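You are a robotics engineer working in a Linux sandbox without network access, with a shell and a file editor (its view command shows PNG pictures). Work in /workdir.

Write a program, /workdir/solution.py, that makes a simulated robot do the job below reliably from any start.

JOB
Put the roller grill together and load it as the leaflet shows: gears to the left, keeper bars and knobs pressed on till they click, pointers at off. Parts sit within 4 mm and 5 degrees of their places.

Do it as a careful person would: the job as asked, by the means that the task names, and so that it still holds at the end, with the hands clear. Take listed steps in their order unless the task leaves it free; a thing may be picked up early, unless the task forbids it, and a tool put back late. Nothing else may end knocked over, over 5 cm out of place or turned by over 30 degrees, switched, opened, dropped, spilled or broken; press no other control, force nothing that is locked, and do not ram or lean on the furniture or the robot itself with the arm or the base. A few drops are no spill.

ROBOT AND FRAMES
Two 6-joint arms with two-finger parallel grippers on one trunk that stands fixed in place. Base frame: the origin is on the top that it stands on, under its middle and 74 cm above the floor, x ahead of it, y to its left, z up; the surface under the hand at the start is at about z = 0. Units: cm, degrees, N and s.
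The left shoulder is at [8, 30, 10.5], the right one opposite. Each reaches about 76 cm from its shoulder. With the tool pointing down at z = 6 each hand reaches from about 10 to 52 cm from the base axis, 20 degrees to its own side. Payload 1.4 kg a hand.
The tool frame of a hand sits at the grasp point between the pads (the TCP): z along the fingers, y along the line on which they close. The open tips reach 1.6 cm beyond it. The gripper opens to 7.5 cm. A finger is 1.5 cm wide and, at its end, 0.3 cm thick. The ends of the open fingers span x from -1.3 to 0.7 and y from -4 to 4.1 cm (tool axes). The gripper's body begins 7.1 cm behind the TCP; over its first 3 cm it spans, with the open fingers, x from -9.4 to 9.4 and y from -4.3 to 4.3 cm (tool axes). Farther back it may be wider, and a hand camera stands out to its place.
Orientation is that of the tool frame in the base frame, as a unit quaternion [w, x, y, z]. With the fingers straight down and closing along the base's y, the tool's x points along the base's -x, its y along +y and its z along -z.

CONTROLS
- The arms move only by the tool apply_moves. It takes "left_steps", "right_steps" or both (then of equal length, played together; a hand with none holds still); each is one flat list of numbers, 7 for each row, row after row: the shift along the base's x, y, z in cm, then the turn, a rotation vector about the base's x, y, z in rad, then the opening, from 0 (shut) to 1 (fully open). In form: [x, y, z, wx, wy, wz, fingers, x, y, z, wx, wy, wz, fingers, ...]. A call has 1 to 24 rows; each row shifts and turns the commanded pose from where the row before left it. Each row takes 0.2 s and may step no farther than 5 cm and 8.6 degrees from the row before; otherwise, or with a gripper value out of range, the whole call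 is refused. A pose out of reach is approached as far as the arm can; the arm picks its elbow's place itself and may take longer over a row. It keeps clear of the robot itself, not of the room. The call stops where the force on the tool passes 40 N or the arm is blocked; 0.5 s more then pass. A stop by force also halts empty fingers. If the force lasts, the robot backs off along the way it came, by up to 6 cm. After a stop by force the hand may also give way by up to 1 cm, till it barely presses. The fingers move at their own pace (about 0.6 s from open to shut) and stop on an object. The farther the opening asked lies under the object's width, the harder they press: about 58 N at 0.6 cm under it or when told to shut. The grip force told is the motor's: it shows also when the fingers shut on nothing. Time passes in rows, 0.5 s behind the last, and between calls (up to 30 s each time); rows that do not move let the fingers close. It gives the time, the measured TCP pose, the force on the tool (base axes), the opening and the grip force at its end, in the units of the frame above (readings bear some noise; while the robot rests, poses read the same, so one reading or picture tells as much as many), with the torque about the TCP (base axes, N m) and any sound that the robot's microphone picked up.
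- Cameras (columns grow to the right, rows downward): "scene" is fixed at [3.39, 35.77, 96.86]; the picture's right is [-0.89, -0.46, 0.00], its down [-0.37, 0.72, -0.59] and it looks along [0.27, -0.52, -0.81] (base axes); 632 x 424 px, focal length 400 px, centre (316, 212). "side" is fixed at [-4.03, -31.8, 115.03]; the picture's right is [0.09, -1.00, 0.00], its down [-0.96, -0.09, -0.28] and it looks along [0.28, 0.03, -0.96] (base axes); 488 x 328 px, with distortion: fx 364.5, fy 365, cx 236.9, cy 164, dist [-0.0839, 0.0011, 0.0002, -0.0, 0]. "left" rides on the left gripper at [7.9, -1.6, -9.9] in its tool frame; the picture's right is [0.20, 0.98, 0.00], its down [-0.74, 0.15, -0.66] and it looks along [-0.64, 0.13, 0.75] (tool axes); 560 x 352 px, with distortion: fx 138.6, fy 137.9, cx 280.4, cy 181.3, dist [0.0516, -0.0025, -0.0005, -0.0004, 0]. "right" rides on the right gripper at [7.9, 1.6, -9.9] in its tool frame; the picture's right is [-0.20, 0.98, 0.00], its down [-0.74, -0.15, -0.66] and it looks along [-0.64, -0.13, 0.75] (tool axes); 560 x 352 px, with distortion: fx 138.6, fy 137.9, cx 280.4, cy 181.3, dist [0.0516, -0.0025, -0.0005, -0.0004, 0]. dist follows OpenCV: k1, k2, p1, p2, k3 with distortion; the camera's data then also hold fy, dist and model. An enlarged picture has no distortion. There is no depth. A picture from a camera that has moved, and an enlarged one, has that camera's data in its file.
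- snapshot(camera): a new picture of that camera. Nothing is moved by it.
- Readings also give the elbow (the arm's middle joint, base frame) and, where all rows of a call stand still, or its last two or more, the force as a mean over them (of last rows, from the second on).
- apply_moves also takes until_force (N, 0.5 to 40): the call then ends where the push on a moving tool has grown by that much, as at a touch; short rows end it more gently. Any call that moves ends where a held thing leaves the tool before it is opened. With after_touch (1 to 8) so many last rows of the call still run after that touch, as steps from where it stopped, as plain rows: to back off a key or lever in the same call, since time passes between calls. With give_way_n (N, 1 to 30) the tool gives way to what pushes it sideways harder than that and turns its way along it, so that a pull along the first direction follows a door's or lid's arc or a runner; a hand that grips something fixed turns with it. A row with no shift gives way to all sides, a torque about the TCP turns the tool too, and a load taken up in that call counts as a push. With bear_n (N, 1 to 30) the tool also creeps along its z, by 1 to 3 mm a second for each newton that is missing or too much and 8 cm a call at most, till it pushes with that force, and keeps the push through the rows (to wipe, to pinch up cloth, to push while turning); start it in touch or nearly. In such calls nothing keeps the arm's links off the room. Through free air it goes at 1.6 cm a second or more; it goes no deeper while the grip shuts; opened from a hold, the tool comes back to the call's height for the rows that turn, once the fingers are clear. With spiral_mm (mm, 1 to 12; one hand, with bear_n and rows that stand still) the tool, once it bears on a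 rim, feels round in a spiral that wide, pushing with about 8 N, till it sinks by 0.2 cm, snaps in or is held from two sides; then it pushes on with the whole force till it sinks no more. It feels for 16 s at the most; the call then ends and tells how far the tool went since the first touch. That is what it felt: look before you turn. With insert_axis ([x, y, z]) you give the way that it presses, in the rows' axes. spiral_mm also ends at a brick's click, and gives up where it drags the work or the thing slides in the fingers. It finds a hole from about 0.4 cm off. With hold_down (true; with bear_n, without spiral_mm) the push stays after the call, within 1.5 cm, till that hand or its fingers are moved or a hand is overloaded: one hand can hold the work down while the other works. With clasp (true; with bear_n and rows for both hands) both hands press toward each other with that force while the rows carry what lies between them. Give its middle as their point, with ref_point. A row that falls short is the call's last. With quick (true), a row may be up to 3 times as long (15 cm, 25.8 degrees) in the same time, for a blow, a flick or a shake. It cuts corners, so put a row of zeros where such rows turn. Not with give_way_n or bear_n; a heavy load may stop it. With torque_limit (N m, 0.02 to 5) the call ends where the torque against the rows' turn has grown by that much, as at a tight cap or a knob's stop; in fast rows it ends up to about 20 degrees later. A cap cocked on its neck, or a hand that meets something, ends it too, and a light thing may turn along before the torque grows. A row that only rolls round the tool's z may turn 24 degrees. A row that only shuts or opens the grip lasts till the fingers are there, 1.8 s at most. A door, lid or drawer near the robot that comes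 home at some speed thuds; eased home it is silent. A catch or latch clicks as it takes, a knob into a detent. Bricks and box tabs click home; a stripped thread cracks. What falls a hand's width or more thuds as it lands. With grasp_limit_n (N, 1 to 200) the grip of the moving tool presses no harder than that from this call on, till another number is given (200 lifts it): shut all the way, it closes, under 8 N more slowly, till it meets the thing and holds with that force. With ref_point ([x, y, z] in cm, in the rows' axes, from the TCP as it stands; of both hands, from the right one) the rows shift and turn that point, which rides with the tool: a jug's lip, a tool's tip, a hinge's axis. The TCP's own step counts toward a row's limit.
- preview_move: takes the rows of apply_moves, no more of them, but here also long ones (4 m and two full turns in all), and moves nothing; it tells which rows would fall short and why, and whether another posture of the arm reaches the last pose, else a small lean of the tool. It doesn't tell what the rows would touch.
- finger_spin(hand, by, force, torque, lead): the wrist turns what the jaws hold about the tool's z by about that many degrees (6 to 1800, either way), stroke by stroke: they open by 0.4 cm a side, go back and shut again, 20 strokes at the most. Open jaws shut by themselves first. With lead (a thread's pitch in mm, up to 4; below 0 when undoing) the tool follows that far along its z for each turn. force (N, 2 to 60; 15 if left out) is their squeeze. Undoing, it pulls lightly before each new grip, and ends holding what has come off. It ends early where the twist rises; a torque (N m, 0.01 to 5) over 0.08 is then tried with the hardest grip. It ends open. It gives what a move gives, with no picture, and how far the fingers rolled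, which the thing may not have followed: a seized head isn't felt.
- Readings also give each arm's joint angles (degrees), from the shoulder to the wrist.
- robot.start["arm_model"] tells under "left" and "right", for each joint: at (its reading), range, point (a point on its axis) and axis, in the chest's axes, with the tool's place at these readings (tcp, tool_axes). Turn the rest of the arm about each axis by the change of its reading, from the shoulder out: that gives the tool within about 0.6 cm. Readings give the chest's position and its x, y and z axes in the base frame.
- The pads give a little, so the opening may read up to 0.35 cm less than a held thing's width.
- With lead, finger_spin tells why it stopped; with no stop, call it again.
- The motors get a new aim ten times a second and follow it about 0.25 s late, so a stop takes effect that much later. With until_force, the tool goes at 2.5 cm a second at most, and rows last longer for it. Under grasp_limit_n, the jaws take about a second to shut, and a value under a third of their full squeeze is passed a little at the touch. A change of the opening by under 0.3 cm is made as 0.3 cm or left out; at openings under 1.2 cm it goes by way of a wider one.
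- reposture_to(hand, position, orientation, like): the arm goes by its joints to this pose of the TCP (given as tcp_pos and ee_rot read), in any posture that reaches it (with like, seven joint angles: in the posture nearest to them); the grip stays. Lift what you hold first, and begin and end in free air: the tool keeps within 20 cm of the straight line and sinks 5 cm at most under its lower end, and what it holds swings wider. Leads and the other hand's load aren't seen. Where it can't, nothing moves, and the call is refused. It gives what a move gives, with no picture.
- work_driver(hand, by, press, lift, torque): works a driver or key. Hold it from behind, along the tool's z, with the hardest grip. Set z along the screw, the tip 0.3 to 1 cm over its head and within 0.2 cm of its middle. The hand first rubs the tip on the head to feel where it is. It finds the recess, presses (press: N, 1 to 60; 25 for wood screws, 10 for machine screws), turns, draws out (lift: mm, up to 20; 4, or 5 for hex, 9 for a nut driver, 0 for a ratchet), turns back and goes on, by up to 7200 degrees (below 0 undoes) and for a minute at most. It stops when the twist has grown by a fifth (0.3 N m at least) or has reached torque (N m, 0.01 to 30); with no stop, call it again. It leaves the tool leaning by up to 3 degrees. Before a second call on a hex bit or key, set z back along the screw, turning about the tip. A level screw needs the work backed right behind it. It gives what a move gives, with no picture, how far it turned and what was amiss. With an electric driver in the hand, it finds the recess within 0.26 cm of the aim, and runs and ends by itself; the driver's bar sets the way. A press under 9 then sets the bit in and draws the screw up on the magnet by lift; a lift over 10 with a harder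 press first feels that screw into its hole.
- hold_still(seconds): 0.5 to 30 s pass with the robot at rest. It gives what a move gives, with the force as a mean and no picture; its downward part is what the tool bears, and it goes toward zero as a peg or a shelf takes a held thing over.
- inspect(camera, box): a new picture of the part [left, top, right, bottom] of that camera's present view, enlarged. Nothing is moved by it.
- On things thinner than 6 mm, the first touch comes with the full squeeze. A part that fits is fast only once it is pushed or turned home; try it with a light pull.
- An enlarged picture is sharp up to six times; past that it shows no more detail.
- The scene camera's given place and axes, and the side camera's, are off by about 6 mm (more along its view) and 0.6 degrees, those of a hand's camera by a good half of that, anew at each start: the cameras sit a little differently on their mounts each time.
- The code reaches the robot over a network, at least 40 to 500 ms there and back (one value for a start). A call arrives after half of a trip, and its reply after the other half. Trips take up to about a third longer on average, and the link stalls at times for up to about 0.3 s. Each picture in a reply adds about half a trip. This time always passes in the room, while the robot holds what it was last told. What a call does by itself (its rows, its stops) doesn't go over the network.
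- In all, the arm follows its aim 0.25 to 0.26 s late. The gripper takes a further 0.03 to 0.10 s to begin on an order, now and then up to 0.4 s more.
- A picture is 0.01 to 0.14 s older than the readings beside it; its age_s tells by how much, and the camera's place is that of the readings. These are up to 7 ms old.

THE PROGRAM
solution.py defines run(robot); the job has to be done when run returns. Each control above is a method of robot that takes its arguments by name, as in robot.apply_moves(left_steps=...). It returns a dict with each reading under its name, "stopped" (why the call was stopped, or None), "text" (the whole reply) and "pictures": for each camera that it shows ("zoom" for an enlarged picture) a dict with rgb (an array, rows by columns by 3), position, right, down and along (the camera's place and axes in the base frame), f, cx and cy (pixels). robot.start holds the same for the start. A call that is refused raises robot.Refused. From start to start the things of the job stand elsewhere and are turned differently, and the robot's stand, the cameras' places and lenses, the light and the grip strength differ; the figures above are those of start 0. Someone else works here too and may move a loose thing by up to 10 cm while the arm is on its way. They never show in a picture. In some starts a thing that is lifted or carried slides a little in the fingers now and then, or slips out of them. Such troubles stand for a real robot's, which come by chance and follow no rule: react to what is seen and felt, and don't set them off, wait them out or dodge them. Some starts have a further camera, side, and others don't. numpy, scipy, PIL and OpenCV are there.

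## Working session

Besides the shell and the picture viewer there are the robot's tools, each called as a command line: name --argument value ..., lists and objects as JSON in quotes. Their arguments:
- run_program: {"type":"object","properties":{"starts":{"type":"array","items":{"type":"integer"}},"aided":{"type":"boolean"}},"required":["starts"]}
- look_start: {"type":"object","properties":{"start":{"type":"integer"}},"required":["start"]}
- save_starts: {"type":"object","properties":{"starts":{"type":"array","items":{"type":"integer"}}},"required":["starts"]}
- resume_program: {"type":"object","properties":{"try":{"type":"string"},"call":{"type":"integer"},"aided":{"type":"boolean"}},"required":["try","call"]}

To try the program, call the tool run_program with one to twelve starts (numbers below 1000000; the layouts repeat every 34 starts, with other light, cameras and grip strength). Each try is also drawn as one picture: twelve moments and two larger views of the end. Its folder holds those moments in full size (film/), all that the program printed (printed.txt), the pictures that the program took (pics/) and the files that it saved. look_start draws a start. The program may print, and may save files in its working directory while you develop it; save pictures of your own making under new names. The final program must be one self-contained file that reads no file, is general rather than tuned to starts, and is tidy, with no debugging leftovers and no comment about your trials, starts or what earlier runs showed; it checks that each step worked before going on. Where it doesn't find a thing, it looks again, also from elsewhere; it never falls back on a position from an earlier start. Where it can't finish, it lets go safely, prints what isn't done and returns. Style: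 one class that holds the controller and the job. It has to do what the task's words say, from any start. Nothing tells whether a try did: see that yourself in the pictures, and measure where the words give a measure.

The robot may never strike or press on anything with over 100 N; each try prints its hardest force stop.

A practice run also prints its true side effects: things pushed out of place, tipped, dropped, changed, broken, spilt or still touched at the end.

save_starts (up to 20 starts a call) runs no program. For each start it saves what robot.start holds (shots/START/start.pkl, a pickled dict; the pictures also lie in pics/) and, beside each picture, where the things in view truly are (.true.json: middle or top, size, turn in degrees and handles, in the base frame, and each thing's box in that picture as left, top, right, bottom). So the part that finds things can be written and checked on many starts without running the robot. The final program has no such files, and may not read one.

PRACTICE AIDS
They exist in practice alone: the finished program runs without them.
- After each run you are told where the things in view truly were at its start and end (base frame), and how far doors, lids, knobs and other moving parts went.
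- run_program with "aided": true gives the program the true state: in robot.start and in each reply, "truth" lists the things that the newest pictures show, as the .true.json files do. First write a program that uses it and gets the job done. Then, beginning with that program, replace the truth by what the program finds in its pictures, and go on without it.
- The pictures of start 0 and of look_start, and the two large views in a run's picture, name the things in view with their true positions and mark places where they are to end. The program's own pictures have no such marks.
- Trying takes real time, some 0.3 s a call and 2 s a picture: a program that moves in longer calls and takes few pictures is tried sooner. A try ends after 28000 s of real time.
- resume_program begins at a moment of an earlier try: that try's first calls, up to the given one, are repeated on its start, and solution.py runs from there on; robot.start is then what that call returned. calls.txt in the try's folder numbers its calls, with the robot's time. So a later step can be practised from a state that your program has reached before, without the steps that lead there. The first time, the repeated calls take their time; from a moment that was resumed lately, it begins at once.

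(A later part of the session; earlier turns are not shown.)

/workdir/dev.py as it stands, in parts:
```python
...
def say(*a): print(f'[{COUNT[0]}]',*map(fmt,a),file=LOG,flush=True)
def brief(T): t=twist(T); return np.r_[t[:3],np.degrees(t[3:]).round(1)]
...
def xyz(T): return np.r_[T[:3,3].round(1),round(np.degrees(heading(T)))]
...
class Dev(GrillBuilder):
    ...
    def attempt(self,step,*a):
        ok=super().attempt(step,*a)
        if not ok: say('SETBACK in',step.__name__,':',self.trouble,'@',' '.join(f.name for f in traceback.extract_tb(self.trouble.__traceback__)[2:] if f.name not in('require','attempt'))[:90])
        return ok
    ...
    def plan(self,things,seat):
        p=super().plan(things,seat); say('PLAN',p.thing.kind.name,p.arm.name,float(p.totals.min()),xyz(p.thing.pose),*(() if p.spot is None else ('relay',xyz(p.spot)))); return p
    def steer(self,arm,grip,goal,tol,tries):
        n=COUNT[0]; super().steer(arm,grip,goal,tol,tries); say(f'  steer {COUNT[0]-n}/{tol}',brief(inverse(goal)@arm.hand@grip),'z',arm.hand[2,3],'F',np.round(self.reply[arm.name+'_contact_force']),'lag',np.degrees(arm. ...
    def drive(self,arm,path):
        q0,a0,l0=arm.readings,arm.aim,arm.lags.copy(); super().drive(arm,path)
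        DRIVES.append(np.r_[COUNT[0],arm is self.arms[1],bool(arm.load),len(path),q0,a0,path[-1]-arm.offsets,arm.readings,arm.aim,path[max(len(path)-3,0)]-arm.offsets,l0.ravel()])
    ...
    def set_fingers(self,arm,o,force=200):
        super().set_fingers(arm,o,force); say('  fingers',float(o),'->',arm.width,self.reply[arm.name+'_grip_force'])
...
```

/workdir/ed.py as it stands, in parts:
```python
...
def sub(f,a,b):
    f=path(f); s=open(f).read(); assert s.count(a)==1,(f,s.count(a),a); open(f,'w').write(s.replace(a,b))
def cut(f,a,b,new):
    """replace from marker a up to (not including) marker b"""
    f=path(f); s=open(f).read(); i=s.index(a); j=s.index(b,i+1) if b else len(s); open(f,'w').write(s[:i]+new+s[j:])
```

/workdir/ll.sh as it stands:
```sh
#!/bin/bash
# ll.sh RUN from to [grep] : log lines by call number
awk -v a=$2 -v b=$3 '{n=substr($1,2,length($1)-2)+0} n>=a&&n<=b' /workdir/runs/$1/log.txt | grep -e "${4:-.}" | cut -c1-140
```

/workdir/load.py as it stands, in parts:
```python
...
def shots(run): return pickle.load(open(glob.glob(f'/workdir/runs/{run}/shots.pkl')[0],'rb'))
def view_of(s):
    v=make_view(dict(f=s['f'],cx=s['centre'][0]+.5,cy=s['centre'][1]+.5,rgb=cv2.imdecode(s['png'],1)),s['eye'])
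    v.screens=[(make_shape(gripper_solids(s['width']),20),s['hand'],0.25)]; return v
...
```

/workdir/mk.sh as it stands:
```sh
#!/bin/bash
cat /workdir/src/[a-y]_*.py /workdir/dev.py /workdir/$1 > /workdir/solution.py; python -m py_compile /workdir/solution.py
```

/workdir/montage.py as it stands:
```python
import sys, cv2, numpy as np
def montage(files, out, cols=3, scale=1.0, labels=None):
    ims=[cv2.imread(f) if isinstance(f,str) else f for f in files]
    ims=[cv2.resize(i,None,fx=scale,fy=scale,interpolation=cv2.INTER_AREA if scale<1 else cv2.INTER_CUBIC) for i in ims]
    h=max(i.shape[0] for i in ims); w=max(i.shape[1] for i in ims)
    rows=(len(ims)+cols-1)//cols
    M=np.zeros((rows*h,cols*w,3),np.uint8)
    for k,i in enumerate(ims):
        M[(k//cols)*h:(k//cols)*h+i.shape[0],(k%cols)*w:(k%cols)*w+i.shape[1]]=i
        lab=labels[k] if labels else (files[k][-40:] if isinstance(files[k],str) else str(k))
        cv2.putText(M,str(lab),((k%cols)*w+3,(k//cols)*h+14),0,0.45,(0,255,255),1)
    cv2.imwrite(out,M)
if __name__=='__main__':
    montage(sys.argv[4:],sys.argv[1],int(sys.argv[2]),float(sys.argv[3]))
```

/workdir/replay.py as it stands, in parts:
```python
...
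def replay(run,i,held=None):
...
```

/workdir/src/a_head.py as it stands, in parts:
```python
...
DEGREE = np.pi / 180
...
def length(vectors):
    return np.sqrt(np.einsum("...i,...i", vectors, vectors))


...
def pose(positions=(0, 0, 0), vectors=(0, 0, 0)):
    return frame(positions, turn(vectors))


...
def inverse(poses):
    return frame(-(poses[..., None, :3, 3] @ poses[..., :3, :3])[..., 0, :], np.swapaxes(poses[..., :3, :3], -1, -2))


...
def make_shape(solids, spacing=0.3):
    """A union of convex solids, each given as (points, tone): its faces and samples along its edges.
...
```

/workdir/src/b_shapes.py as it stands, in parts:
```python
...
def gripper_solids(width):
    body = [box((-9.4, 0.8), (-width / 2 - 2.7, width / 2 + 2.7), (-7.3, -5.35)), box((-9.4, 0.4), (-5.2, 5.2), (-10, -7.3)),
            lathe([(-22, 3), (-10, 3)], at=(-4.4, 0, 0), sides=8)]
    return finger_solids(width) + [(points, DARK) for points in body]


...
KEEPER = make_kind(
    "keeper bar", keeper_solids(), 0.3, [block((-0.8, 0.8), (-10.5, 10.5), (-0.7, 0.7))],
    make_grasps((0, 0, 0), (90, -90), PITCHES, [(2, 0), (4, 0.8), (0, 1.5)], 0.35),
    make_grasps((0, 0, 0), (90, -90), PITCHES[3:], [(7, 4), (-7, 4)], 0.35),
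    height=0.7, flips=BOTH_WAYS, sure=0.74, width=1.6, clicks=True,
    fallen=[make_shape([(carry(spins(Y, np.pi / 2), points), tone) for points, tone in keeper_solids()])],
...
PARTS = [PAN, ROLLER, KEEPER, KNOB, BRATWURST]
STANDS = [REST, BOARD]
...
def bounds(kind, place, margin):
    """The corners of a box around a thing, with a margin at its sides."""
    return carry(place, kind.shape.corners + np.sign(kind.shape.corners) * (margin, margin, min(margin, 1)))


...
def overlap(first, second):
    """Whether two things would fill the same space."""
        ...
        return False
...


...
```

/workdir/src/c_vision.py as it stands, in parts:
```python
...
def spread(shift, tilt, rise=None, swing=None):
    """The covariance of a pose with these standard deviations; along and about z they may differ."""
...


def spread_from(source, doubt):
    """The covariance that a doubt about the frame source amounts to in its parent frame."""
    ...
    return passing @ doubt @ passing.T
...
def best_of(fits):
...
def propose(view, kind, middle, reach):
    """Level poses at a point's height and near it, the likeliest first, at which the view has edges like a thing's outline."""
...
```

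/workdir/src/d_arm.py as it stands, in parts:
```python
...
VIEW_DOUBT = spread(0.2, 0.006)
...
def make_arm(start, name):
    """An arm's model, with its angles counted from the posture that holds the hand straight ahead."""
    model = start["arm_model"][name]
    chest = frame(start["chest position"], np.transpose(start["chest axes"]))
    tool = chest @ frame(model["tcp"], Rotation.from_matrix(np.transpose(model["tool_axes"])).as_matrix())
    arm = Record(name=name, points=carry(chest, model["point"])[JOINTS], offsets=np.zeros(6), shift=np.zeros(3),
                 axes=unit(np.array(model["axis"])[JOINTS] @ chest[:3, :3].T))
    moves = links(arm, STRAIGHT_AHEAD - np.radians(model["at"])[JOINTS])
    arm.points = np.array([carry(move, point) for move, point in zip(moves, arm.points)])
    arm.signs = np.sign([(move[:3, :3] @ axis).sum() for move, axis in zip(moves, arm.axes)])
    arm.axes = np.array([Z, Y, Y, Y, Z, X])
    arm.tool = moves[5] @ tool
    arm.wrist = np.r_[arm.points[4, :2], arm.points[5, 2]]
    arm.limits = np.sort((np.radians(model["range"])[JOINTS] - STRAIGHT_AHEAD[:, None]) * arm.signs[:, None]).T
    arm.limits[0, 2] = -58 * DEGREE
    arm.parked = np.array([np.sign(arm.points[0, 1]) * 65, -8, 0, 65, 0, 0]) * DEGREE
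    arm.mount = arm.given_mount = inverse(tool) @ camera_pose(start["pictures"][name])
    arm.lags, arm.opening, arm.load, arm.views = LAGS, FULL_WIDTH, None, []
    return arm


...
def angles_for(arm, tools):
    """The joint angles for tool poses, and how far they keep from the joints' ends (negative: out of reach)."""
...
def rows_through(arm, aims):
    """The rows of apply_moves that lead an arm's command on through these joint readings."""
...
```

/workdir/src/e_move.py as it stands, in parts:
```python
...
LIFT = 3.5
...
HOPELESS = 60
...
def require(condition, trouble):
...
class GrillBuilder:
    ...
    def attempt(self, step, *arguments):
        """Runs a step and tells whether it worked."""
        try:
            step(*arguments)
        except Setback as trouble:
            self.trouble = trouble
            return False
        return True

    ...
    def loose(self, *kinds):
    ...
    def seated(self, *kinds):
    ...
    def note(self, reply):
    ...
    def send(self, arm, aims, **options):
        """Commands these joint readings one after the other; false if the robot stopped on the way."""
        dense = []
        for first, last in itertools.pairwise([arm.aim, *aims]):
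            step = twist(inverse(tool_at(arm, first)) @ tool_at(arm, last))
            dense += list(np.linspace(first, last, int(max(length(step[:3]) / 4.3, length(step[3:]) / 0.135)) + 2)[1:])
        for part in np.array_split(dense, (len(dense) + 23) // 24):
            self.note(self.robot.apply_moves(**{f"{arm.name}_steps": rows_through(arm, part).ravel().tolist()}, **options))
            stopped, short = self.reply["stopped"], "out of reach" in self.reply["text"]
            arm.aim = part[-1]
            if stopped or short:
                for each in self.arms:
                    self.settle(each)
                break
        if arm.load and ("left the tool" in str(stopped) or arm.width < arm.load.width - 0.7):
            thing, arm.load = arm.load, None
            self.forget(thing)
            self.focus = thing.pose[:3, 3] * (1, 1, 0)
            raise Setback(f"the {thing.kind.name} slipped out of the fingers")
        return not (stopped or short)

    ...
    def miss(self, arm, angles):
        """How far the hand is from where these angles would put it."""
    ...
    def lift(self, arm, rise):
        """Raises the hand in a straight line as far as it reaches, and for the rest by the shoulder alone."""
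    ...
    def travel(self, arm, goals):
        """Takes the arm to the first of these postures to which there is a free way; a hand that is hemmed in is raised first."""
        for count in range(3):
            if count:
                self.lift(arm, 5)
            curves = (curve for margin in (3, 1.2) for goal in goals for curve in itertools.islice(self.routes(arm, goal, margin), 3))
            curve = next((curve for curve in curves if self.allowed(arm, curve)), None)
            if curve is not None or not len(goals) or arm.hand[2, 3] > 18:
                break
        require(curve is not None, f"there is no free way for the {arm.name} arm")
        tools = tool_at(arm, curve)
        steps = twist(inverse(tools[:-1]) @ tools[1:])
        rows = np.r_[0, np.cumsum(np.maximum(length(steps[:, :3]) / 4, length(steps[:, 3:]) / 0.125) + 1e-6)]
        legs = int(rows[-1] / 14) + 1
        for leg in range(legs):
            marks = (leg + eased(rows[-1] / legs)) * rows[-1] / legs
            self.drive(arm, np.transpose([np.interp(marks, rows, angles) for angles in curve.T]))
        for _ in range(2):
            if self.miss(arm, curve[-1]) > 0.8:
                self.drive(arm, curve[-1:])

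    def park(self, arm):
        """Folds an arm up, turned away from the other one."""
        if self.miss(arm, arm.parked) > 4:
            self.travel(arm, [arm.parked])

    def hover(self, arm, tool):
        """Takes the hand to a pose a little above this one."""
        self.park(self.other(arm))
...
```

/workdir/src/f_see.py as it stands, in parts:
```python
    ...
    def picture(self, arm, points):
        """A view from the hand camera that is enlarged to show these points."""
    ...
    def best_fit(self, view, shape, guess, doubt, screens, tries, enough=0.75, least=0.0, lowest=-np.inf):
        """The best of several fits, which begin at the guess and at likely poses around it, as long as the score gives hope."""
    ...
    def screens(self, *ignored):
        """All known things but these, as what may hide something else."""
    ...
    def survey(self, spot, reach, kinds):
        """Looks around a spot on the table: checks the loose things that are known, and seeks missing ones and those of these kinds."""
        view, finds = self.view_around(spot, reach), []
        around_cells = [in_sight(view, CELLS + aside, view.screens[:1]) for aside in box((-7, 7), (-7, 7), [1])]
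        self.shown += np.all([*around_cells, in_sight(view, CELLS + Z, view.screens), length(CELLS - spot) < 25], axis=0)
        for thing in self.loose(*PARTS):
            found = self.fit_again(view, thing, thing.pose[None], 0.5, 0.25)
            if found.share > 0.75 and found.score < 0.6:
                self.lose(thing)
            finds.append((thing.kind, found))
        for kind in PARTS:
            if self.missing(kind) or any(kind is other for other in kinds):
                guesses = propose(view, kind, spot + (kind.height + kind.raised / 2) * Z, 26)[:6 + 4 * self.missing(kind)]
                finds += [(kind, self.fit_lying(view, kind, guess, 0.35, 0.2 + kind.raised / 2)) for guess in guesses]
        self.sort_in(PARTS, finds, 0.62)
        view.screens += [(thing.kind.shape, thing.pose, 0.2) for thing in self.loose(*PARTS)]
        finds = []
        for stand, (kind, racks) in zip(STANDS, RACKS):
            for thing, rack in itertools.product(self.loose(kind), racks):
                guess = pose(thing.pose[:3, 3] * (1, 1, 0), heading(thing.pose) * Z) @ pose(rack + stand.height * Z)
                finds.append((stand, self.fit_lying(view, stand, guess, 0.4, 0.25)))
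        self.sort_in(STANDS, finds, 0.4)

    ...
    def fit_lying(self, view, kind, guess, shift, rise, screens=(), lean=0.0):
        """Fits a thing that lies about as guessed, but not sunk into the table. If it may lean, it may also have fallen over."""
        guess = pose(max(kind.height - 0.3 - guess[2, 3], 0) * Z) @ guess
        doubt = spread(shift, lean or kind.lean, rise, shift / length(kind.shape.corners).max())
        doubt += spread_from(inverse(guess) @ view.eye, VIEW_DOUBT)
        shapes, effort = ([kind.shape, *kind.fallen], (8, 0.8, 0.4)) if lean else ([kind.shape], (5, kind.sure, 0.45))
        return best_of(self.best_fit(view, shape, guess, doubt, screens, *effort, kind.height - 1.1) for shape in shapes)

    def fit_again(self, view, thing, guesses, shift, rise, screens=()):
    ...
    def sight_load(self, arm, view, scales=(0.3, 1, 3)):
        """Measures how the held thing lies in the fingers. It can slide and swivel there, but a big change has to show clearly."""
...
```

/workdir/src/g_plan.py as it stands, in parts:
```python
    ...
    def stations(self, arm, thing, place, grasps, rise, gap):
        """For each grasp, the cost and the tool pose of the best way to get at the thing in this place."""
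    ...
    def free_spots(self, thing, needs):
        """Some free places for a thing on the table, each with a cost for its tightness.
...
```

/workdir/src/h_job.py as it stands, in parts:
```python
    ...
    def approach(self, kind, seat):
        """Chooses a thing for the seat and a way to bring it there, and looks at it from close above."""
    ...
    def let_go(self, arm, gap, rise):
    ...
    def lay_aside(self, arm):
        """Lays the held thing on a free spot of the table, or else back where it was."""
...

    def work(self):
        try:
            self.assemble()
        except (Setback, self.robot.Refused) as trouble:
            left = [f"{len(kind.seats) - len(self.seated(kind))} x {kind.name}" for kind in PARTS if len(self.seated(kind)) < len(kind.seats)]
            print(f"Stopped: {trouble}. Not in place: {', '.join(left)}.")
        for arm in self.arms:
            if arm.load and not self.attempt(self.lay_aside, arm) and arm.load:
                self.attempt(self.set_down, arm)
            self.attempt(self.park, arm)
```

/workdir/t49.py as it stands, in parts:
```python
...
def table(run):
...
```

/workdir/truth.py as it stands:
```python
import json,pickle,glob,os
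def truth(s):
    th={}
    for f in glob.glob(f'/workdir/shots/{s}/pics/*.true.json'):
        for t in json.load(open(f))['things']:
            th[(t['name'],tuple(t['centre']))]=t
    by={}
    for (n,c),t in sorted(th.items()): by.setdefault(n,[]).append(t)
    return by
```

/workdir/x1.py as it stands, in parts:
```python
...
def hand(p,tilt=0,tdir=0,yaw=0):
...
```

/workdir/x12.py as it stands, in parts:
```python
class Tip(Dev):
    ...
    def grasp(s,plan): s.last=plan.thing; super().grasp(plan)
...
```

```bash
cd /workdir && cat ed.py && cp -r src old/src_1440 && cat > p19.py <<'EOF'
from ed import *
sub('e_move','''        """Takes the arm to the first of these postures to which there is a free way; a hand that is hemmed in is raised first."""
        for count in range(3):
            if count:
                self.lift(arm, 5)
''','''        """Takes the arm to the first of these postures to which there is a free way; a hand that is hemmed in is freed first."""
        for count in range(3):
            if count:
                self.back_out(arm)
''')
sub('e_move','''            if self.miss(arm, curve[-1]) > 0.8:
                self.drive(arm, curve[-1:])
''','''            if self.miss(arm, curve[-1]) > 0.8:
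                self.drive(arm, curve[-1:])
        arm.arrival = arm.angles

    def back_out(self, arm):
        """Raises a hand, or else takes it back to where its last journey ended."""
        if not self.attempt(self.lift, arm, 5):
            require(self.miss(arm, arm.arrival) < 15, self.trouble)
            self.drive(arm, np.linspace(arm.angles, arm.arrival, 10)[1:])
''')
sub('d_arm','''    arm.parked = np.array(''','''    arm.parked = arm.arrival = np.array(''')
sub('f_see','''            if found.share > 0.75 and found.score < 0.6:
''','''            if found.share > 0.75 and found.score < 0.6 and length(thing.pose[:3, 3] - spot) < 25:
''')
EOF
python p19.py && cat > x13.py <<'EOF'
class Tip(Dev):
    def install(s,kind,seat):
        if kind is not KEEPER or s.seated(KEEPER): return
        first=s.plan(s.loose(kind),seat).thing; others=[o for o in s.loose(kind) if o is not first]
        s.plan=lambda things,seat: Dev.plan(s,[x for x in things if not any(overlap(x,o) for o in others)] or things,seat)
        for n in range(5):
            s.tried=[]
            try: plan=s.approach(kind,seat); s.grasp(plan)
            except Setback as e: say('TESTFAIL',e); s.attempt(s.recover,kind,0); continue
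            arm,t=plan.arm,plan.thing; say('TIP width',arm.width)
            if arm.width<1.41:
                s.let_go(arm,kind.gap,5); break
            s.lift(arm,plan.rise); s.sight_load(arm,s.picture(arm,bounds(kind,t.pose,1.5)),(1,3))
            real=t.grip
            best=None
            for sign in (1,-1):
                t.grip=real@inverse(pose(4.2*Z,sign*78*DEGREE*Y))
                grasps=inverse(t.grip)[None]
                spots=s.free_spots(t,[([[0 if o is arm else np.inf] for o in s.arms],grasps)])
                for spot,c in spots:
                    cost,tool=s.stations(arm,t,spot,grasps,LIFT,kind.gap)
                    cost=cost[0]+3*c+0.2*max(0,30-length(spot[:2,3]))
                    if best is None or cost<best[0]: best=(cost,tool[0],spot)
            t.grip=real
            if best is None or best[0]>HOPELESS: say('NOSPOT'); s.lay_aside(arm); return
            say('DROP at',xyz(best[2]),best[0]); s.hover(arm,pose(LIFT*Z)@best[1]); s.steer(arm,np.eye(4),best[1],0.3,2)
            arm.load=None; s.set_fingers(arm,3.2)
            arm.aim=arm.aim; goal=angles_for(arm,arm.hand@pose(-5*Z))[0]
            s.note(s.robot.apply_moves(**{f"{arm.name}_steps":rows_through(arm,[goal-arm.offsets]).ravel().tolist()},quick=True)); arm.aim=goal-arm.offsets
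            t.pose=best[2]; s.lift(arm,5)
            s.attempt(s.look_from_above,arm,bounds(kind,t.pose,2),20); s.picture(arm,bounds(kind,t.pose,3)); say('LOOK',len(SHOTS)-1)
        try: super().install(kind,seat)
        except Setback as e: say('GIVEUP',e)
    def tip_over(s,arm):
        t=arm.load; say('TIPOVER',arm.width); super().tip_over(arm); s.attempt(s.look_from_above,arm,bounds(KEEPER,t.pose,2),20); s.picture(arm,bounds(KEEPER,t.pose,3)); say('LOOK',len(SHOTS)-1,brief(t.pose))
Dev=Tip
EOF
./mk.sh x13.py; cat mock.py | head -60
```

```text
import os
def path(f): return '/workdir/'+f if os.path.exists('/workdir/'+f) else f'/workdir/src/{f}.py'
def sub(f,a,b):
    f=path(f); s=open(f).read(); assert s.count(a)==1,(f,s.count(a),a); open(f,'w').write(s.replace(a,b))
def cut(f,a,b,new):
    """replace from marker a up to (not including) marker b"""
    f=path(f); s=open(f).read(); i=s.index(a); j=s.index(b,i+1) if b else len(s); open(f,'w').write(s[:i]+new+s[j:])
import os; os.environ["OMP_NUM_THREADS"]=os.environ["OPENBLAS_NUM_THREADS"]="1"
import pickle,glob,time,sys
exec(''.join(open(_f).read() for _f in sorted(glob.glob('/workdir/src/[a-y]_*.py'))))
from truth import truth
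np.set_printoptions(precision=1,suppress=True,linewidth=190)
NAMES={'roller grill':GRILL,'drip pan':PAN,'steel roller':ROLLER,'keeper bar':KEEPER,'dial knob':KNOB,'bratwurst':BRATWURST,'roller rest':REST,'sausage board':BOARD}
LEAF=pickle.load(open('/workdir/leaf.pkl','rb'))
def true_pose(t):
    c=np.array(t['centre'],float)
    if t['name']=='roller grill': c[2]=0
    if t['name'] in('roller rest','sausage board'): c[2]=0.33
    return pose(c,Z*np.radians(t['yaw']))
class Mock(GrillBuilder):
    def __init__(s,n):
        super().__init__(Record(start=pickle.load(open(f'/workdir/shots/{n}/start.pkl','rb'))))
        tr=truth(n); s.unseen=[]
        s.things=[make_thing(NAMES[k],true_pose(t)) for k,v in tr.items() for t in v if k in NAMES]
        s.grill=[t for t in s.things if t.kind is GRILL][0]
        for stand,part,h in((BOARD,BRATWURST,2),(REST,ROLLER,2.5)):
            up=[t.pose for t in s.loose(part) if t.pose[2,3]>h]
            if not s.loose(stand) and up: s.things.append(make_thing(stand,pose(np.mean([p[:3,3] for p in up],0)*(1,1,0)+0.33*Z,heading(up[0])*Z)))
        x,y,a=LEAF[n]; s.things.append(make_thing(LEAFLET,pose((x,y,0),Z*np.radians(a))@spins(X,-30*DEGREE))); s.table=block((-6,74),(y+s.grill.pose[1,3])/2+np.array([-50,50]),(-50,50))
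        for arm in s.arms: s.jump(arm,arm.parked)
    def jump(s,arm,q): arm.angles=q; arm.hand=tool_at(arm,q)
if __name__=='__main__':
  for n in map(int,sys.argv[1:]) if sys.argv[1:] else range(34):
    c=Mock(n); out=[]; t0=time.time()
    for kind in PARTS:
        o=kind.name[:2]+':'
        for seat in kind.seats:
            for hop in range(4):
                loose=c.loose(kind)
                if not loose: o+=' ?'; break
                try: p=c.plan(loose,seat)
                except Setback: o+=' FAIL'+str([t.pose[:2,3].round() for t in loose][0]); break
                o+=f' {p.arm.name[0].upper()}{p.totals.min():.0f}'
                if p.spot is not None: p.thing.pose=p.spot; o+='>'; continue
                p.thing.pose=c.grill.pose@seat; p.thing.seat=seat; break
        out.append(o.replace('> ','>'))
    print(n,' | '.join(out),f'{time.time()-t0:.0f}s',flush=True)
```

```bash
cd /workdir && cat > p20.py <<'EOF'
from ed import *
sub('e_move','''        if not self.attempt(self.lift, arm, 5):
            require(self.miss(arm, arm.arrival) < 15, self.trouble)
''','''        load = arm.load
        if not self.attempt(self.lift, arm, 5):
            require(arm.load is load and self.miss(arm, arm.arrival) < 15, self.trouble)
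''')
sub('e_move','''        except Setback as trouble:
            self.trouble = trouble
''','''        except (Setback, self.robot.Refused) as trouble:
            self.trouble = trouble
''')
cut('h_job','''    def work(self):''',None,'''    def work(self):
        if not self.attempt(self.assemble):
            left = [f"{len(kind.seats) - len(self.seated(kind))} x {kind.name}" for kind in PARTS if len(self.seated(kind)) < len(kind.seats)]
            print(f"Stopped: {self.trouble}. Not in place: {', '.join(left)}.")
        for arm in self.arms:
            if arm.load and not self.attempt(self.lay_aside, arm) and arm.load:
                self.attempt(self.set_down, arm)
            self.attempt(self.park, arm)

''')
EOF
python p20.py && ./mk.sh x13.py; python mock.py 10 2>&1 | tail -2
```

```text
10 dr: R1 | ro: L1 L1 L1 L1 L2 | ke: R2 R0 | kn: L3 L13>L0 | br: R2 R2 R2 R2 20s
```

run_program --starts '[350,356,367,370]'

```text
start 350: the program ran to its end; ended at 561 s after 287 calls; force stops 0; side effects: none; picture: runs/045_start350/film.png
truly, at the start (base frame, cm): roller grill middle [35.5, 1.4, 5.6], turned -98.0 degrees; drip pan middle [29.0, -25.8, 1.2], turned -90.0 degrees; steel roller middle [19.5, 20.2, 1.4], turned 88.0 degrees; steel roller middle [32.3, 32.3, 2.7], turned -94.0 degrees; steel roller middle [37.1, 32.0, 2.7], turned -94.0 degrees; steel roller middle [41.9, 31.6, 2.7], turned -94.0 degrees; steel roller middle [46.6, 31.2, 2.7], turned -94.0 degrees; bratwurst middle [55.3, -21.6, 2.1], turned -5.0 degrees; bratwurst middle [38.6, -47.8, 1.1], turned -91.0 degrees; bratwurst middle [54.4, -30.4, 2.1], turned -5.0 degrees; bratwurst middle [55.8, -47.1, 1.1], turned -160.0 degrees; keeper bar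 middle [32.4, -38.4, 0.7], turned -91.0 degrees; dial knob middle [56.7, 29.0, 1.0], turned 92.0 degrees; keeper bar middle [22.8, -45.9, 0.7], turned 82.0 degrees; dial knob middle [60.4, 36.0, 1.0], turned -179.0 degrees; roller rest middle [37.1, 32.0, 1.4], turned -94.0 degrees
truly, at the end (base frame, cm): roller grill middle [34.9, 3.7, 5.6], turned -91.0 degrees; drip pan middle [28.7, -25.8, 1.2], turned -91.0 degrees; steel roller middle [19.5, 20.2, 1.4], turned 88.0 degrees; steel roller middle [32.3, 32.3, 2.7], turned -94.0 degrees; steel roller middle [37.1, 32.0, 2.7], turned -94.0 degrees; steel roller middle [41.9, 31.6, 2.7], turned -94.0 degrees; steel roller middle [46.6, 31.2, 2.7], turned -94.0 degrees; bratwurst middle [55.3, -21.6, 2.1], turned -5.0 degrees; bratwurst middle [38.6, -47.8, 1.1], turned -91.0 degrees; bratwurst middle [54.4, -30.4, 2.1], turned -5.0 degrees; bratwurst middle [55.8, -47.1, 1.1], turned -160.0 degrees; keeper bar middle [32.4, -38.4, 0.7], turned -91.0 degrees; dial knob middle [56.7, 29.0, 1.0], turned 92.0 degrees; keeper bar middle [13.9, 0.9, 0.7], turned 17.0 degrees; dial knob middle [60.4, 36.0, 1.0], turned -179.0 degrees; roller rest middle [37.1, 32.0, 1.4], turned -94.0 degrees

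start 356: the program ran to its end; ended at 433 s after 227 calls; force stops 0; side effects: none; picture: runs/045_start356/film.png
truly, at the start (base frame, cm): roller grill middle [36.7, 0.6, 5.6], turned -84.0 degrees; drip pan middle [28.8, -27.1, 1.2], turned -92.0 degrees; steel roller middle [17.7, 24.3, 1.4], turned 93.0 degrees; steel roller middle [30.3, 30.1, 2.7], turned -84.0 degrees; steel roller middle [35.0, 30.6, 2.7], turned -84.0 degrees; steel roller middle [39.8, 31.2, 2.7], turned -84.0 degrees; steel roller middle [44.6, 31.7, 2.7], turned -84.0 degrees; bratwurst middle [50.9, -22.5, 2.1], turned 3.0 degrees; bratwurst middle [51.2, -26.9, 2.1], turned 3.0 degrees; bratwurst middle [51.4, -31.3, 2.1], turned 3.0 degrees; bratwurst middle [53.0, -47.6, 1.1], turned 140.0 degrees; keeper bar middle [28.9, -41.4, 0.7], turned -86.0 degrees; dial knob middle [54.6, 28.7, 1.0], turned -90.0 degrees; keeper bar middle [32.8, -47.8, 0.7], turned 77.0 degrees; dial knob middle [56.9, 36.0, 1.0], turned 87.0 degrees; roller rest middle [35.0, 30.6, 1.4], turned -84.0 degrees
truly, at the end (base frame, cm): roller grill middle [37.3, -0.2, 5.6], turned -81.0 degrees; drip pan middle [28.8, -27.1, 1.2], turned -92.0 degrees; steel roller middle [17.7, 24.3, 1.4], turned 93.0 degrees; steel roller middle [30.3, 30.1, 2.7], turned -84.0 degrees; steel roller middle [35.0, 30.6, 2.7], turned -84.0 degrees; steel roller middle [39.8, 31.2, 2.7], turned -84.0 degrees; steel roller middle [44.6, 31.7, 2.7], turned -84.0 degrees; bratwurst middle [50.9, -22.5, 2.1], turned 3.0 degrees; bratwurst middle [51.2, -26.9, 2.1], turned 3.0 degrees; bratwurst middle [51.4, -31.3, 2.1], turned 3.0 degrees; bratwurst middle [53.0, -47.6, 1.1], turned 140.0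 degrees; keeper bar middle [28.9, -41.4, 0.7], turned -86.0 degrees; dial knob middle [54.6, 28.7, 1.0], turned -90.0 degrees; keeper bar middle [14.6, -0.6, 0.7], turned -161.0 degrees; dial knob middle [56.9, 36.0, 1.0], turned 87.0 degrees; roller rest middle [35.0, 30.6, 1.4], turned -84.0 degrees

start 367: the program ran to its end; ended at 701 s after 284 calls; force stops 1, the hardest at 40 N; side effects: none; picture: runs/045_start367/film.png
truly, at the start (base frame, cm): roller grill middle [38.6, -5.0, 5.6], turned -84.0 degrees; drip pan middle [30.5, -32.5, 1.2], turned -86.0 degrees; steel roller middle [22.0, 18.8, 1.4], turned 92.0 degrees; steel roller middle [31.7, 25.0, 2.7], turned -90.0 degrees; steel roller middle [36.5, 25.0, 2.7], turned -90.0 degrees; steel roller middle [41.3, 25.0, 2.7], turned -90.0 degrees; steel roller middle [46.1, 25.0, 2.7], turned -90.0 degrees; bratwurst middle [61.3, -51.6, 1.1], turned 12.0 degrees; bratwurst middle [59.5, -32.7, 2.1], turned -12.0 degrees; bratwurst middle [58.6, -37.0, 2.1], turned -12.0 degrees; bratwurst middle [57.7, -41.3, 2.1], turned -12.0 degrees; keeper bar middle [27.0, -48.2, 0.7], turned -85.0 degrees; dial knob middle [51.9, 28.5, 1.0], turned -171.0 degrees; keeper bar middle [35.7, -57.5, 0.7], turned 77.0 degrees; dial knob middle [55.2, 36.3, 1.0], turned 115.0 degrees; roller rest middle [36.5, 25.0, 1.4], turned -90.0 degrees
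truly, at the end (base frame, cm): roller grill middle [38.8, -5.0, 5.6], turned -84.0 degrees; drip pan middle [30.5, -32.5, 1.2], turned -86.0 degrees; steel roller middle [22.0, 18.8, 1.4], turned 92.0 degrees; steel roller middle [31.7, 25.0, 2.7], turned -90.0 degrees; steel roller middle [36.5, 25.0, 2.7], turned -90.0 degrees; steel roller middle [41.3, 25.0, 2.7], turned -90.0 degrees; steel roller middle [46.1, 25.0, 2.7], turned -90.0 degrees; bratwurst middle [61.3, -51.6, 1.1], turned 12.0 degrees; bratwurst middle [59.5, -32.7, 2.1], turned -12.0 degrees; bratwurst middle [58.6, -37.0, 2.1], turned -12.0 degrees; bratwurst middle [57.7, -41.3, 2.1], turned -12.0 degrees; keeper bar middle [18.3, -24.3, 0.8], turned -43.0 degrees; dial knob middle [51.9, 28.5, 1.0], turned -171.0 degrees; keeper bar middle [38.2, 1.5, 10.7], turned 96.0 degrees; dial knob middle [55.2, 36.3, 1.0], turned 115.0 degrees; roller rest middle [36.5, 25.0, 1.4], turned -90.0 degrees

start 370: the program ran to its end; ended at 463 s after 269 calls; force stops 0; side effects: none; picture: runs/045_start370/film.png
truly, at the start (base frame, cm): roller grill middle [33.3, -16.1, 5.6], turned -90.0 degrees; drip pan middle [26.6, -42.5, 1.2], turned -89.0 degrees; steel roller middle [16.2, 13.2, 1.4], turned 86.0 degrees; steel roller middle [25.9, 18.1, 2.7], turned -89.0 degrees; steel roller middle [30.7, 18.2, 2.7], turned -89.0 degrees; steel roller middle [35.5, 18.3, 2.7], turned -89.0 degrees; steel roller middle [40.3, 18.3, 2.7], turned -89.0 degrees; bratwurst middle [56.4, -34.2, 1.1], turned 168.0 degrees; bratwurst middle [47.5, -43.3, 2.1], turned 0.0 degrees; bratwurst middle [49.0, -64.9, 1.1], turned -88.0 degrees; bratwurst middle [47.5, -52.1, 2.1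], turned 0.0 degrees; keeper bar middle [22.8, -55.1, 0.7], turned -90.0 degrees; dial knob middle [50.5, 13.8, 1.0], turned 86.0 degrees; keeper bar middle [28.2, -65.4, 0.7], turned -54.0 degrees; dial knob middle [60.3, 15.7, 1.0], turned 122.0 degrees; roller rest middle [30.7, 18.2, 1.4], turned -89.0 degrees
truly, at the end (base frame, cm): roller grill middle [33.3, -16.1, 5.6], turned -90.0 degrees; drip pan middle [26.6, -42.5, 1.2], turned -89.0 degrees; steel roller middle [16.2, 13.2, 1.4], turned 86.0 degrees; steel roller middle [25.9, 18.1, 2.7], turned -89.0 degrees; steel roller middle [30.7, 18.2, 2.7], turned -89.0 degrees; steel roller middle [35.5, 18.3, 2.7], turned -89.0 degrees; steel roller middle [40.3, 18.3, 2.7], turned -89.0 degrees; bratwurst middle [56.4, -34.2, 1.1], turned 168.0 degrees; bratwurst middle [47.5, -43.3, 2.1], turned 0.0 degrees; bratwurst middle [49.0, -64.9, 1.1], turned -88.0 degrees; bratwurst middle [47.5, -52.1, 2.1], turned 0.0 degrees; keeper bar middle [33.3, -9.6, 10.7], turned -90.0 degrees; dial knob middle [50.5, 13.8, 1.0], turned 86.0 degrees; keeper bar middle [28.2, -65.4, 0.7], turned -54.0 degrees; dial knob middle [60.3, 15.7, 1.0], turned 122.0 degrees; sausage board middle [47.5, -45.5, 1.1], turned 0.0 degrees
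```

```bash
cd /workdir && for s in 350 356 367 370; do echo == $s; grep -h "SETBACK\|STOP\|GIVEUP\|astray v\|NOTALL\|pop\|TIP\|DROP\|LOOK\|NOSPOT\|TESTF\|TEXT\|CHECK" runs/045_start$s/log.txt | cut -c1-170 | head -40; done
```

```text
== 350
[98] TIP width 1.51
[100] DROP at [44 -31.2 0.7 2] 50.37
[111] LOOK 25
[133] TIP width 1.49
[135] DROP at [11 8.8 0.7 85] 28.10
[147] LOOK 31
[184] TIP width 1.49
[186] NOSPOT
[212] TIP width 1.49
[214] DROP at [44 -31.2 0.7 6] 52.77
[221] TEXT right hand out of reach, : row 1 (row 1: joint 3, 4 at its end (1 is at the shoulder); short by 1.5 cm and 1.0 degrees)
[226] LOOK 43
[243] TIP width 1.49
[245] DROP at [42.9 -26.8 0.7 2] 38.14
[251] TEXT right hand out of reach, : row 1 (row 1: joint 3, 4 at its end (1 is at the shoulder); short by 3.5 cm and 2.0 degrees)
[257] LOOK 48
[275] TIP width 1.51
[277] NOSPOT
== 356
[123] TIP width 1.50
[125] DROP at [17 3.5 0.7 157] 27.82
[137] LOOK 29
[156] TIP width 1.50
[158] NOSPOT
[183] TIP width 1.50
[185] DROP at [14 0.4 0.7 141] 56.02
[191] STOP stopped in row 1 (right hand): the arm was blocked; the commanded pose is now the measured one
[196] LOOK 39
[214] TIP width 1.50
[216] NOSPOT
== 367
[91] TIP width 1.50
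[93] DROP at [14 3.2 0.7 155] 24.23
[99] STOP stopped in row 1 (right hand): the force on the tool passed its limit at 40 N (the readings are from after the stop); the commande
[105] LOOK 24
[122] TESTFAIL the keeper bar isn't where it was seen
[148] TIP width 1.50
[150] DROP at [14 -16.8 0.7 -164] 24.06
[156] TEXT left hand out of reach, : row 1 (row 1: joint 4 at its end (1 is at the shoulder); short by 1.3 cm and 1.0 degrees)
[162] LOOK 33
[177] TIP width 1.50
[179] DROP at [13.3 -12.6 0.7 77] 18.48
[188] TEXT heard: thud
[191] LOOK 38
[195] TESTFAIL the keeper bar isn't where it was seen
[249] astray v50 [13 -13 0] [36.64 -57.55 0.56 0 0 77.7]0.85
[276] TEXT heard: snap
[281] CHECK keeper bar [-0.01 0.02 -0 0.4 0.1 0.1]
== 370
[97] TIP width 1.52
[99] DROP at [50 28.8 0.7 71] 49.76
[106] STOP stopped in row 1 (right hand): the arm was blocked (forearm on something outside); the commanded pose is now the measured one
[112] LOOK 25
[131] TIP width 1.49
[133] DROP at [56.3 24.4 0.7 115] 15.84
[144] LOOK 30
[150] TESTFAIL the keeper bar isn't where it was seen
[173] TIP width 1.49
[175] DROP at [56.5 26.7 0.7 100] 16.38
[185] LOOK 37
[209] TIP width 1.49
[211] DROP at [56.2 25.4 0.7 106] 16.51
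[220] LOOK 43
[261] TEXT heard: snap
[266] CHECK keeper bar [-0.04 0 0.06 -0 0 0.2]
```

```bash
cd /workdir && python sv2.py 4 0.55 045_start367:24,38 045_start370:30,37 045_start350:25,43 045_start356:29,39 2>&1 | tail -2; ./ll.sh 045_start367 188 252 "v[0-9]\|FOUND\|PLAN\|SETB" | cut -c1-220 | head -30
```

```text
[191] PLAN keeper bar left 0.99 [13.3 -12.6 0.7 77]
[195]  v39 first [] [0 0 0 0 0 0]
[203]  v40 grill 0.81/0.96 [-0.27 0.12 0.11 0 0.2 0.2]
[206] survey v41 [13 -13 0] missing [0, 0, 1, 0, 0, 0, 0]
[214] survey v42 [24 40 0] missing [0, 0, 1, 0, 0, 0, 0]
[219] survey v43 [52 40 0] missing [0, 0, 1, 0, 0, 0, 0]
[225] survey v44 [28 -36 0] missing [0, 0, 1, 0, 0, 0, 0]
[229] survey v45 [52 -32 0] missing [0, 0, 1, 0, 0, 0, 0]
[232] survey v46 [52 -52 0] missing [0, 0, 1, 0, 0, 0, 0]
[235] survey v47 [16 -48 0] missing [0, 0, 1, 0, 0, 0, 0]
[235] FOUND roll[22.8 18.2 1.7 92]0.83 knob[56 36.5 1.1 110]0.83 roll[32.3 25.1 2.8 -90]0.81 roll[37.1 25.2 2.9 -90]0.80 keep[36.6 -57.6 0.6
[249] astray v50 [13 -13 0] [36.64 -57.55 0.56 0 0 77.7]0.85
[249] PLAN keeper bar right 1.02 [36.6 -57.6 0.6 78]
```

View /workdir/m.png

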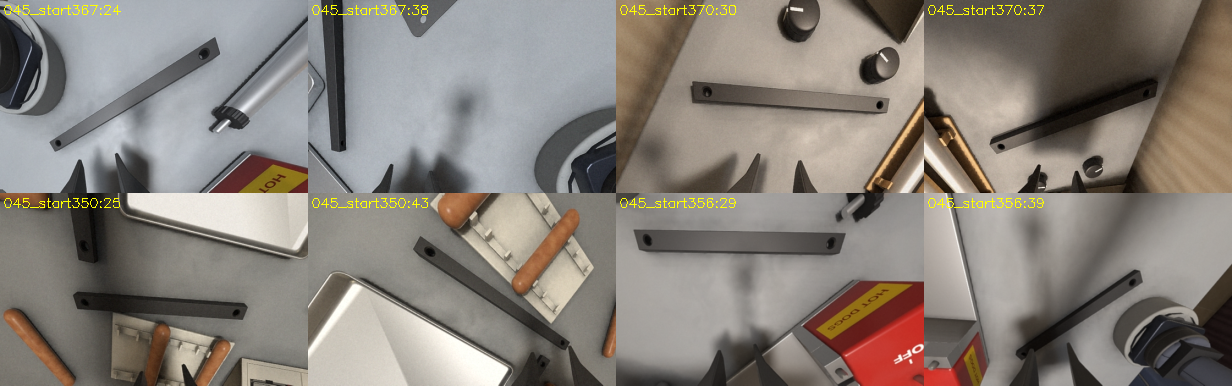

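```bash
cd /workdir && python sv2.py 3 0.75 045_start367:41,44,47,48,49,50 2>&1 | tail -2; cat t69.py; cat replay.py | head -40
```

```text
from replay import *
run=sys.argv[1]
for i in map(int,sys.argv[2:]):
    S=shots(run); s=S[i]
    print(i,s['eye'][:3,3].round(),[(f['name'][:4],round(float(f['score']),2),round(float(f['share']),2),brief(f['pose'])[[0,1,2]].round(1).tolist(),round(np.degrees(heading(f['pose'])))) for f in s['fits'] if f['name'] in('roller','keeper bar')])
from mock import *
from load import shots,view_of,brief
ALLK={k.name:k for k in (*PARTS,*STANDS,GRILL,LEAFLET)}
def replay(run,i,held=None):
    S=shots(run); s=S[i]; n=int(run.split('start')[1])
    c=GrillBuilder(Record(start=pickle.load(open(f'/workdir/shots/{n%34}/start.pkl','rb')))); c.unseen=[]
    c.things=[Record(kind=ALLK[n],pose=p,seat=seat,score=0.8) for n,p,seat in s['things']]; c.grill=c.things[0]
    leaf=[t for t in c.things if t.kind is LEAFLET]
    if leaf: c.table=block((-6,74),leaf[0].pose[1,3]+(-50,50),(-50,50))
    for a in c.arms:
        last=[t for t in S[:i+1 or None] if t['arm']==a.name][-1]
        a.offsets,a.mount=last['offsets'],last['mount']; a.shift=last['hand'][:3,3]-tool_at(a,last['angles'])[:3,3]
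        a.angles=last['angles'] if last is s else a.parked; a.hand=tool_at(a,a.angles); a.width=a.opening=last['width']
    arm=[a for a in c.arms if a.name==s['arm']][0]
    if held:
        t=min(c.loose(held),key=lambda t:length(t.pose[:3,3]-arm.hand[:3,3])); t.grip=t.ideal=inverse(arm.hand)@t.pose; arm.load=t; arm.opening=0; t.origin=t.pose
    return c,arm,s
```

View /workdir/m.png

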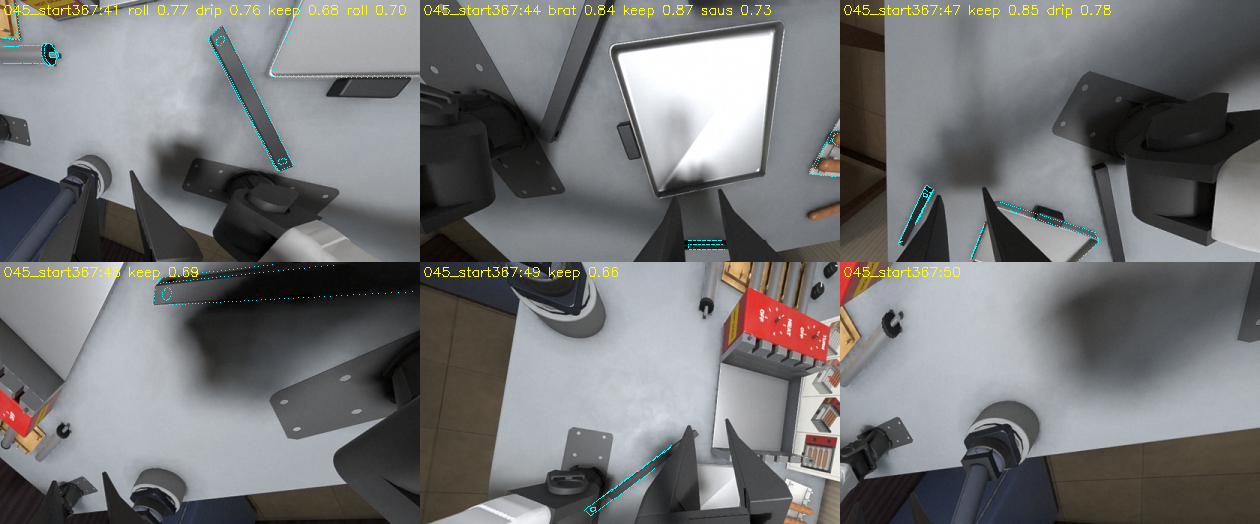

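```bash
cd /workdir && sed -n 1,30p load.py | grep -n "def " ; cat > t70.py <<'EOF'
from replay import *
out=[]
for run in sys.argv[1:]:
    S=shots(run)
    for i,s in enumerate(S):
        if s['tag']!='survey': continue
        c,arm,s=replay(run,i); v=view_of(s)
        v.screens=[(make_shape(gripper_solids(s['width']),20),s['hand'],0.25)]+c.screens(*c.loose(*PARTS,*STANDS))
        known=[p for t in S[i:i+8] for n,p,seat in t['things'] if n=='keeper bar']
        for g in propose(v,KEEPER,s['spot']+0.7*Z,26)[:12]:
            f=c.fit_lying(v,KEEPER,g,0.35,0.2)
            if not(0.55<f.score<0.8) or f.share<0.62: continue
            doubt=spread(0.35,0.01,0.2,0.035)+spread_from(inverse(g)@v.eye,VIEW_DOUBT)
            h=c.best_fit(v,KEEPER.fallen[0],g,doubt,(),5,0.74,0.45,-0.4)
            true=any(length(p[:2,3]-h.pose[:2,3])<3 for p in known)
            if h.score>0.68: print(run[-3:],i,f'{f.score:.2f} {h.score:.2f}/{h.share:.2f}',h.pose[:3,3],'T' if true else '',flush=True)
EOF
sed -i 's/leaf\[0\].pose\[1,3\]+(-50,50)/leaf[0].pose[1,3]+np.array((-50,50))/' replay.py; timeout 560 python t70.py 045_start367 $(cd runs; ls -d 043_*) 2>&1 | tail -40
```

```text
7:def shots(run): return pickle.load(open(glob.glob(f'/workdir/runs/{run}/shots.pkl')[0],'rb'))
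8:def view_of(s):
11:def brief(T): t=twist(T); return np.r_[t[:3],np.degrees(t[3:])]
12:def overlay(view,shape,place,screens=(),im=None,col=(0,255,0),z=1):
17:def true_pose(t):
371 21 0.74 0.73/1.00 [32.43 51.89  0.7 ] 
371 21 0.66 0.74/0.96 [ 9.13 45.47  0.71] 
371 21 0.63 0.71/0.74 [22.55 50.28  0.61] 
371 23 0.76 0.68/1.00 [ 33.25 -30.78   0.63] T
371 24 0.59 0.69/0.93 [33.51 51.26  0.55] 
371 25 0.70 0.71/1.00 [27.3  51.35  0.69] 
371 25 0.69 0.69/1.00 [22.61 49.59  0.68] 
371 27 0.71 0.71/0.73 [52.25 21.59  0.67] 
371 29 0.75 0.75/0.76 [34.8   6.48  0.91] 
371 30 0.71 0.71/0.72 [53.04 36.23  0.72] 
371 31 0.65 0.71/1.00 [23.74 50.14  0.69] 
371 31 0.66 0.70/0.72 [ 8.23 45.94  0.82] 
371 58 0.78 0.75/0.76 [34.66  6.83  0.97] 
371 61 0.65 0.69/0.90 [38.12 52.07  0.72] 
371 61 0.73 0.71/0.72 [53.14 39.93  0.9 ] 
371 62 0.70 0.73/1.00 [32.44 51.32  0.65] 
371 62 0.63 0.69/1.00 [27.49 50.4   0.63] 
371 62 0.64 0.71/1.00 [22.22 50.79  0.6 ] 
371 116 0.68 0.68/0.94 [ 7.99 46.    0.71] 
371 123 0.60 0.69/1.00 [25.46 56.52  0.52] 
371 126 0.75 0.77/0.76 [34.37 36.27  0.67] 
371 126 0.70 0.72/0.71 [32.5  36.17  0.71] 
371 127 0.74 0.76/0.98 [ 8.26 46.    0.68] 
371 127 0.64 0.72/1.00 [27.85 44.63  0.61] 
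371 143 0.75 0.69/0.79 [34.61  6.75  0.89] 
371 145 0.74 0.74/0.75 [33.76 36.46  1.26] 
371 146 0.64 0.70/1.00 [26.89 44.35  0.57] 
371 146 0.61 0.69/0.93 [30.76 45.09  0.71] 
371 146 0.68 0.69/0.69 [ 7.73 46.38  0.63] 
371 154 0.73 0.70/0.76 [34.65  6.48  0.86] 
371 155 0.79 0.75/1.00 [ 33.44 -31.28   0.87] T
371 156 0.67 0.73/0.65 [34.12 36.58  1.  ] 
371 156 0.70 0.69/0.72 [53.12 40.06  0.76] 
371 157 0.65 0.70/0.89 [26.87 44.28  0.55] 
371 165 0.72 0.70/0.70 [ 29.83 -20.98   0.8 ] T
371 166 0.78 0.71/1.00 [ 31.06 -21.42   0.76] T
371 166 0.66 0.69/1.00 [ 55.65 -40.5    0.67] 
371 168 0.64 0.73/1.00 [ 7.45 46.37  0.43] 
371 223 0.68 0.72/0.73 [53.   40.53  0.72] 
371 223 0.65 0.69/0.72 [52.37 29.99  0.64] 
```

```bash
cd /workdir && timeout 560 python t70.py 045_start367 2>&1 | awk '$4+0>0.7' | tail -20; python sv2.py 3 0.7 043_start371:21,126,127 2>&1 | tail -1
```

```text
367 19 0.66 0.74/1.00 [38.09 25.11  0.56] 
367 19 0.66 0.74/1.00 [38.1  23.31  0.54] 
367 20 0.72 0.78/0.99 [37.   25.26  0.67] 
367 20 0.72 0.74/1.00 [41.99 25.1   0.67] 
367 20 0.74 0.72/1.00 [46.71 25.28  1.  ] 
367 20 0.66 0.75/1.00 [32.02 25.11  0.52] 
367 29 0.78 0.75/1.00 [15.12 12.92  0.89] T
367 41 0.68 0.83/1.00 [ 19.33 -24.43   0.8 ] 
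367 42 0.65 0.71/0.92 [39.29 64.88  0.66] 
367 45 0.71 0.74/0.70 [ 41.59 -19.73   1.01] 
```

```bash
cd /workdir && cat > p21.py <<'EOF'
from ed import *
sub('f_see','''        """Fits a thing that lies about as guessed, but not sunk into the table. If it may lean, it may also have fallen over."""''',
'''        """Fits a thing that lies about as guessed, but not sunk into the table. That it has fallen over has to show clearly."""''')
sub('f_see','''        shapes, effort = ([kind.shape, *kind.fallen], (8, 0.8, 0.4)) if lean else ([kind.shape], (5, kind.sure, 0.45))
        return best_of(self.best_fit(view, shape, guess, doubt, screens, *effort, kind.height - 1.1) for shape in shapes)
''','''        effort, fits = (8, 0.8, 0.4) if lean else (5, kind.sure, 0.45), []
        for shape in (kind.shape, *kind.fallen):
            if not fits or 0.5 < fits[0].score < kind.sure:
                fits.append(self.best_fit(view, shape, guess, doubt, screens, *effort, kind.height - 1.1))
                fits[-1].score -= 0.05 * (shape is not kind.shape)
        return best_of(fits)
''')
EOF
python p21.py && cat > x14.py <<'EOF'
class Tip(Dev):
    def install(s,kind,seat):
        if kind is not KEEPER: return
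        try: super().install(kind,seat)
        except Setback as e: say('GIVEUP',e)
    def tip_over(s,arm):
        t=arm.load; say('TIPOVER',arm.width); super().tip_over(arm); s.attempt(s.look_from_above,arm,bounds(KEEPER,t.pose,2),20); s.picture(arm,bounds(KEEPER,t.pose,3)); say('LOOK',len(SHOTS)-1,brief(t.pose))
Dev=Tip
EOF
./mk.sh x14.py; sed -n 186,200p runs/045_start367/calls.txt | cut -c1-100
```

```text
186 427.2 s apply_moves
187 428.7 s preview_move
188 433.4 s apply_moves
189 438.6 s apply_moves
190 443.4 s apply_moves
191 443.8 s inspect
192 444.6 s preview_move
193 448.6 s apply_moves
194 449.1 s preview_move
195 449.6 s inspect
196 450.6 s preview_move
197 455.3 s apply_moves
198 460.1 s apply_moves
199 460.6 s preview_move
200 464.9 s apply_moves
```

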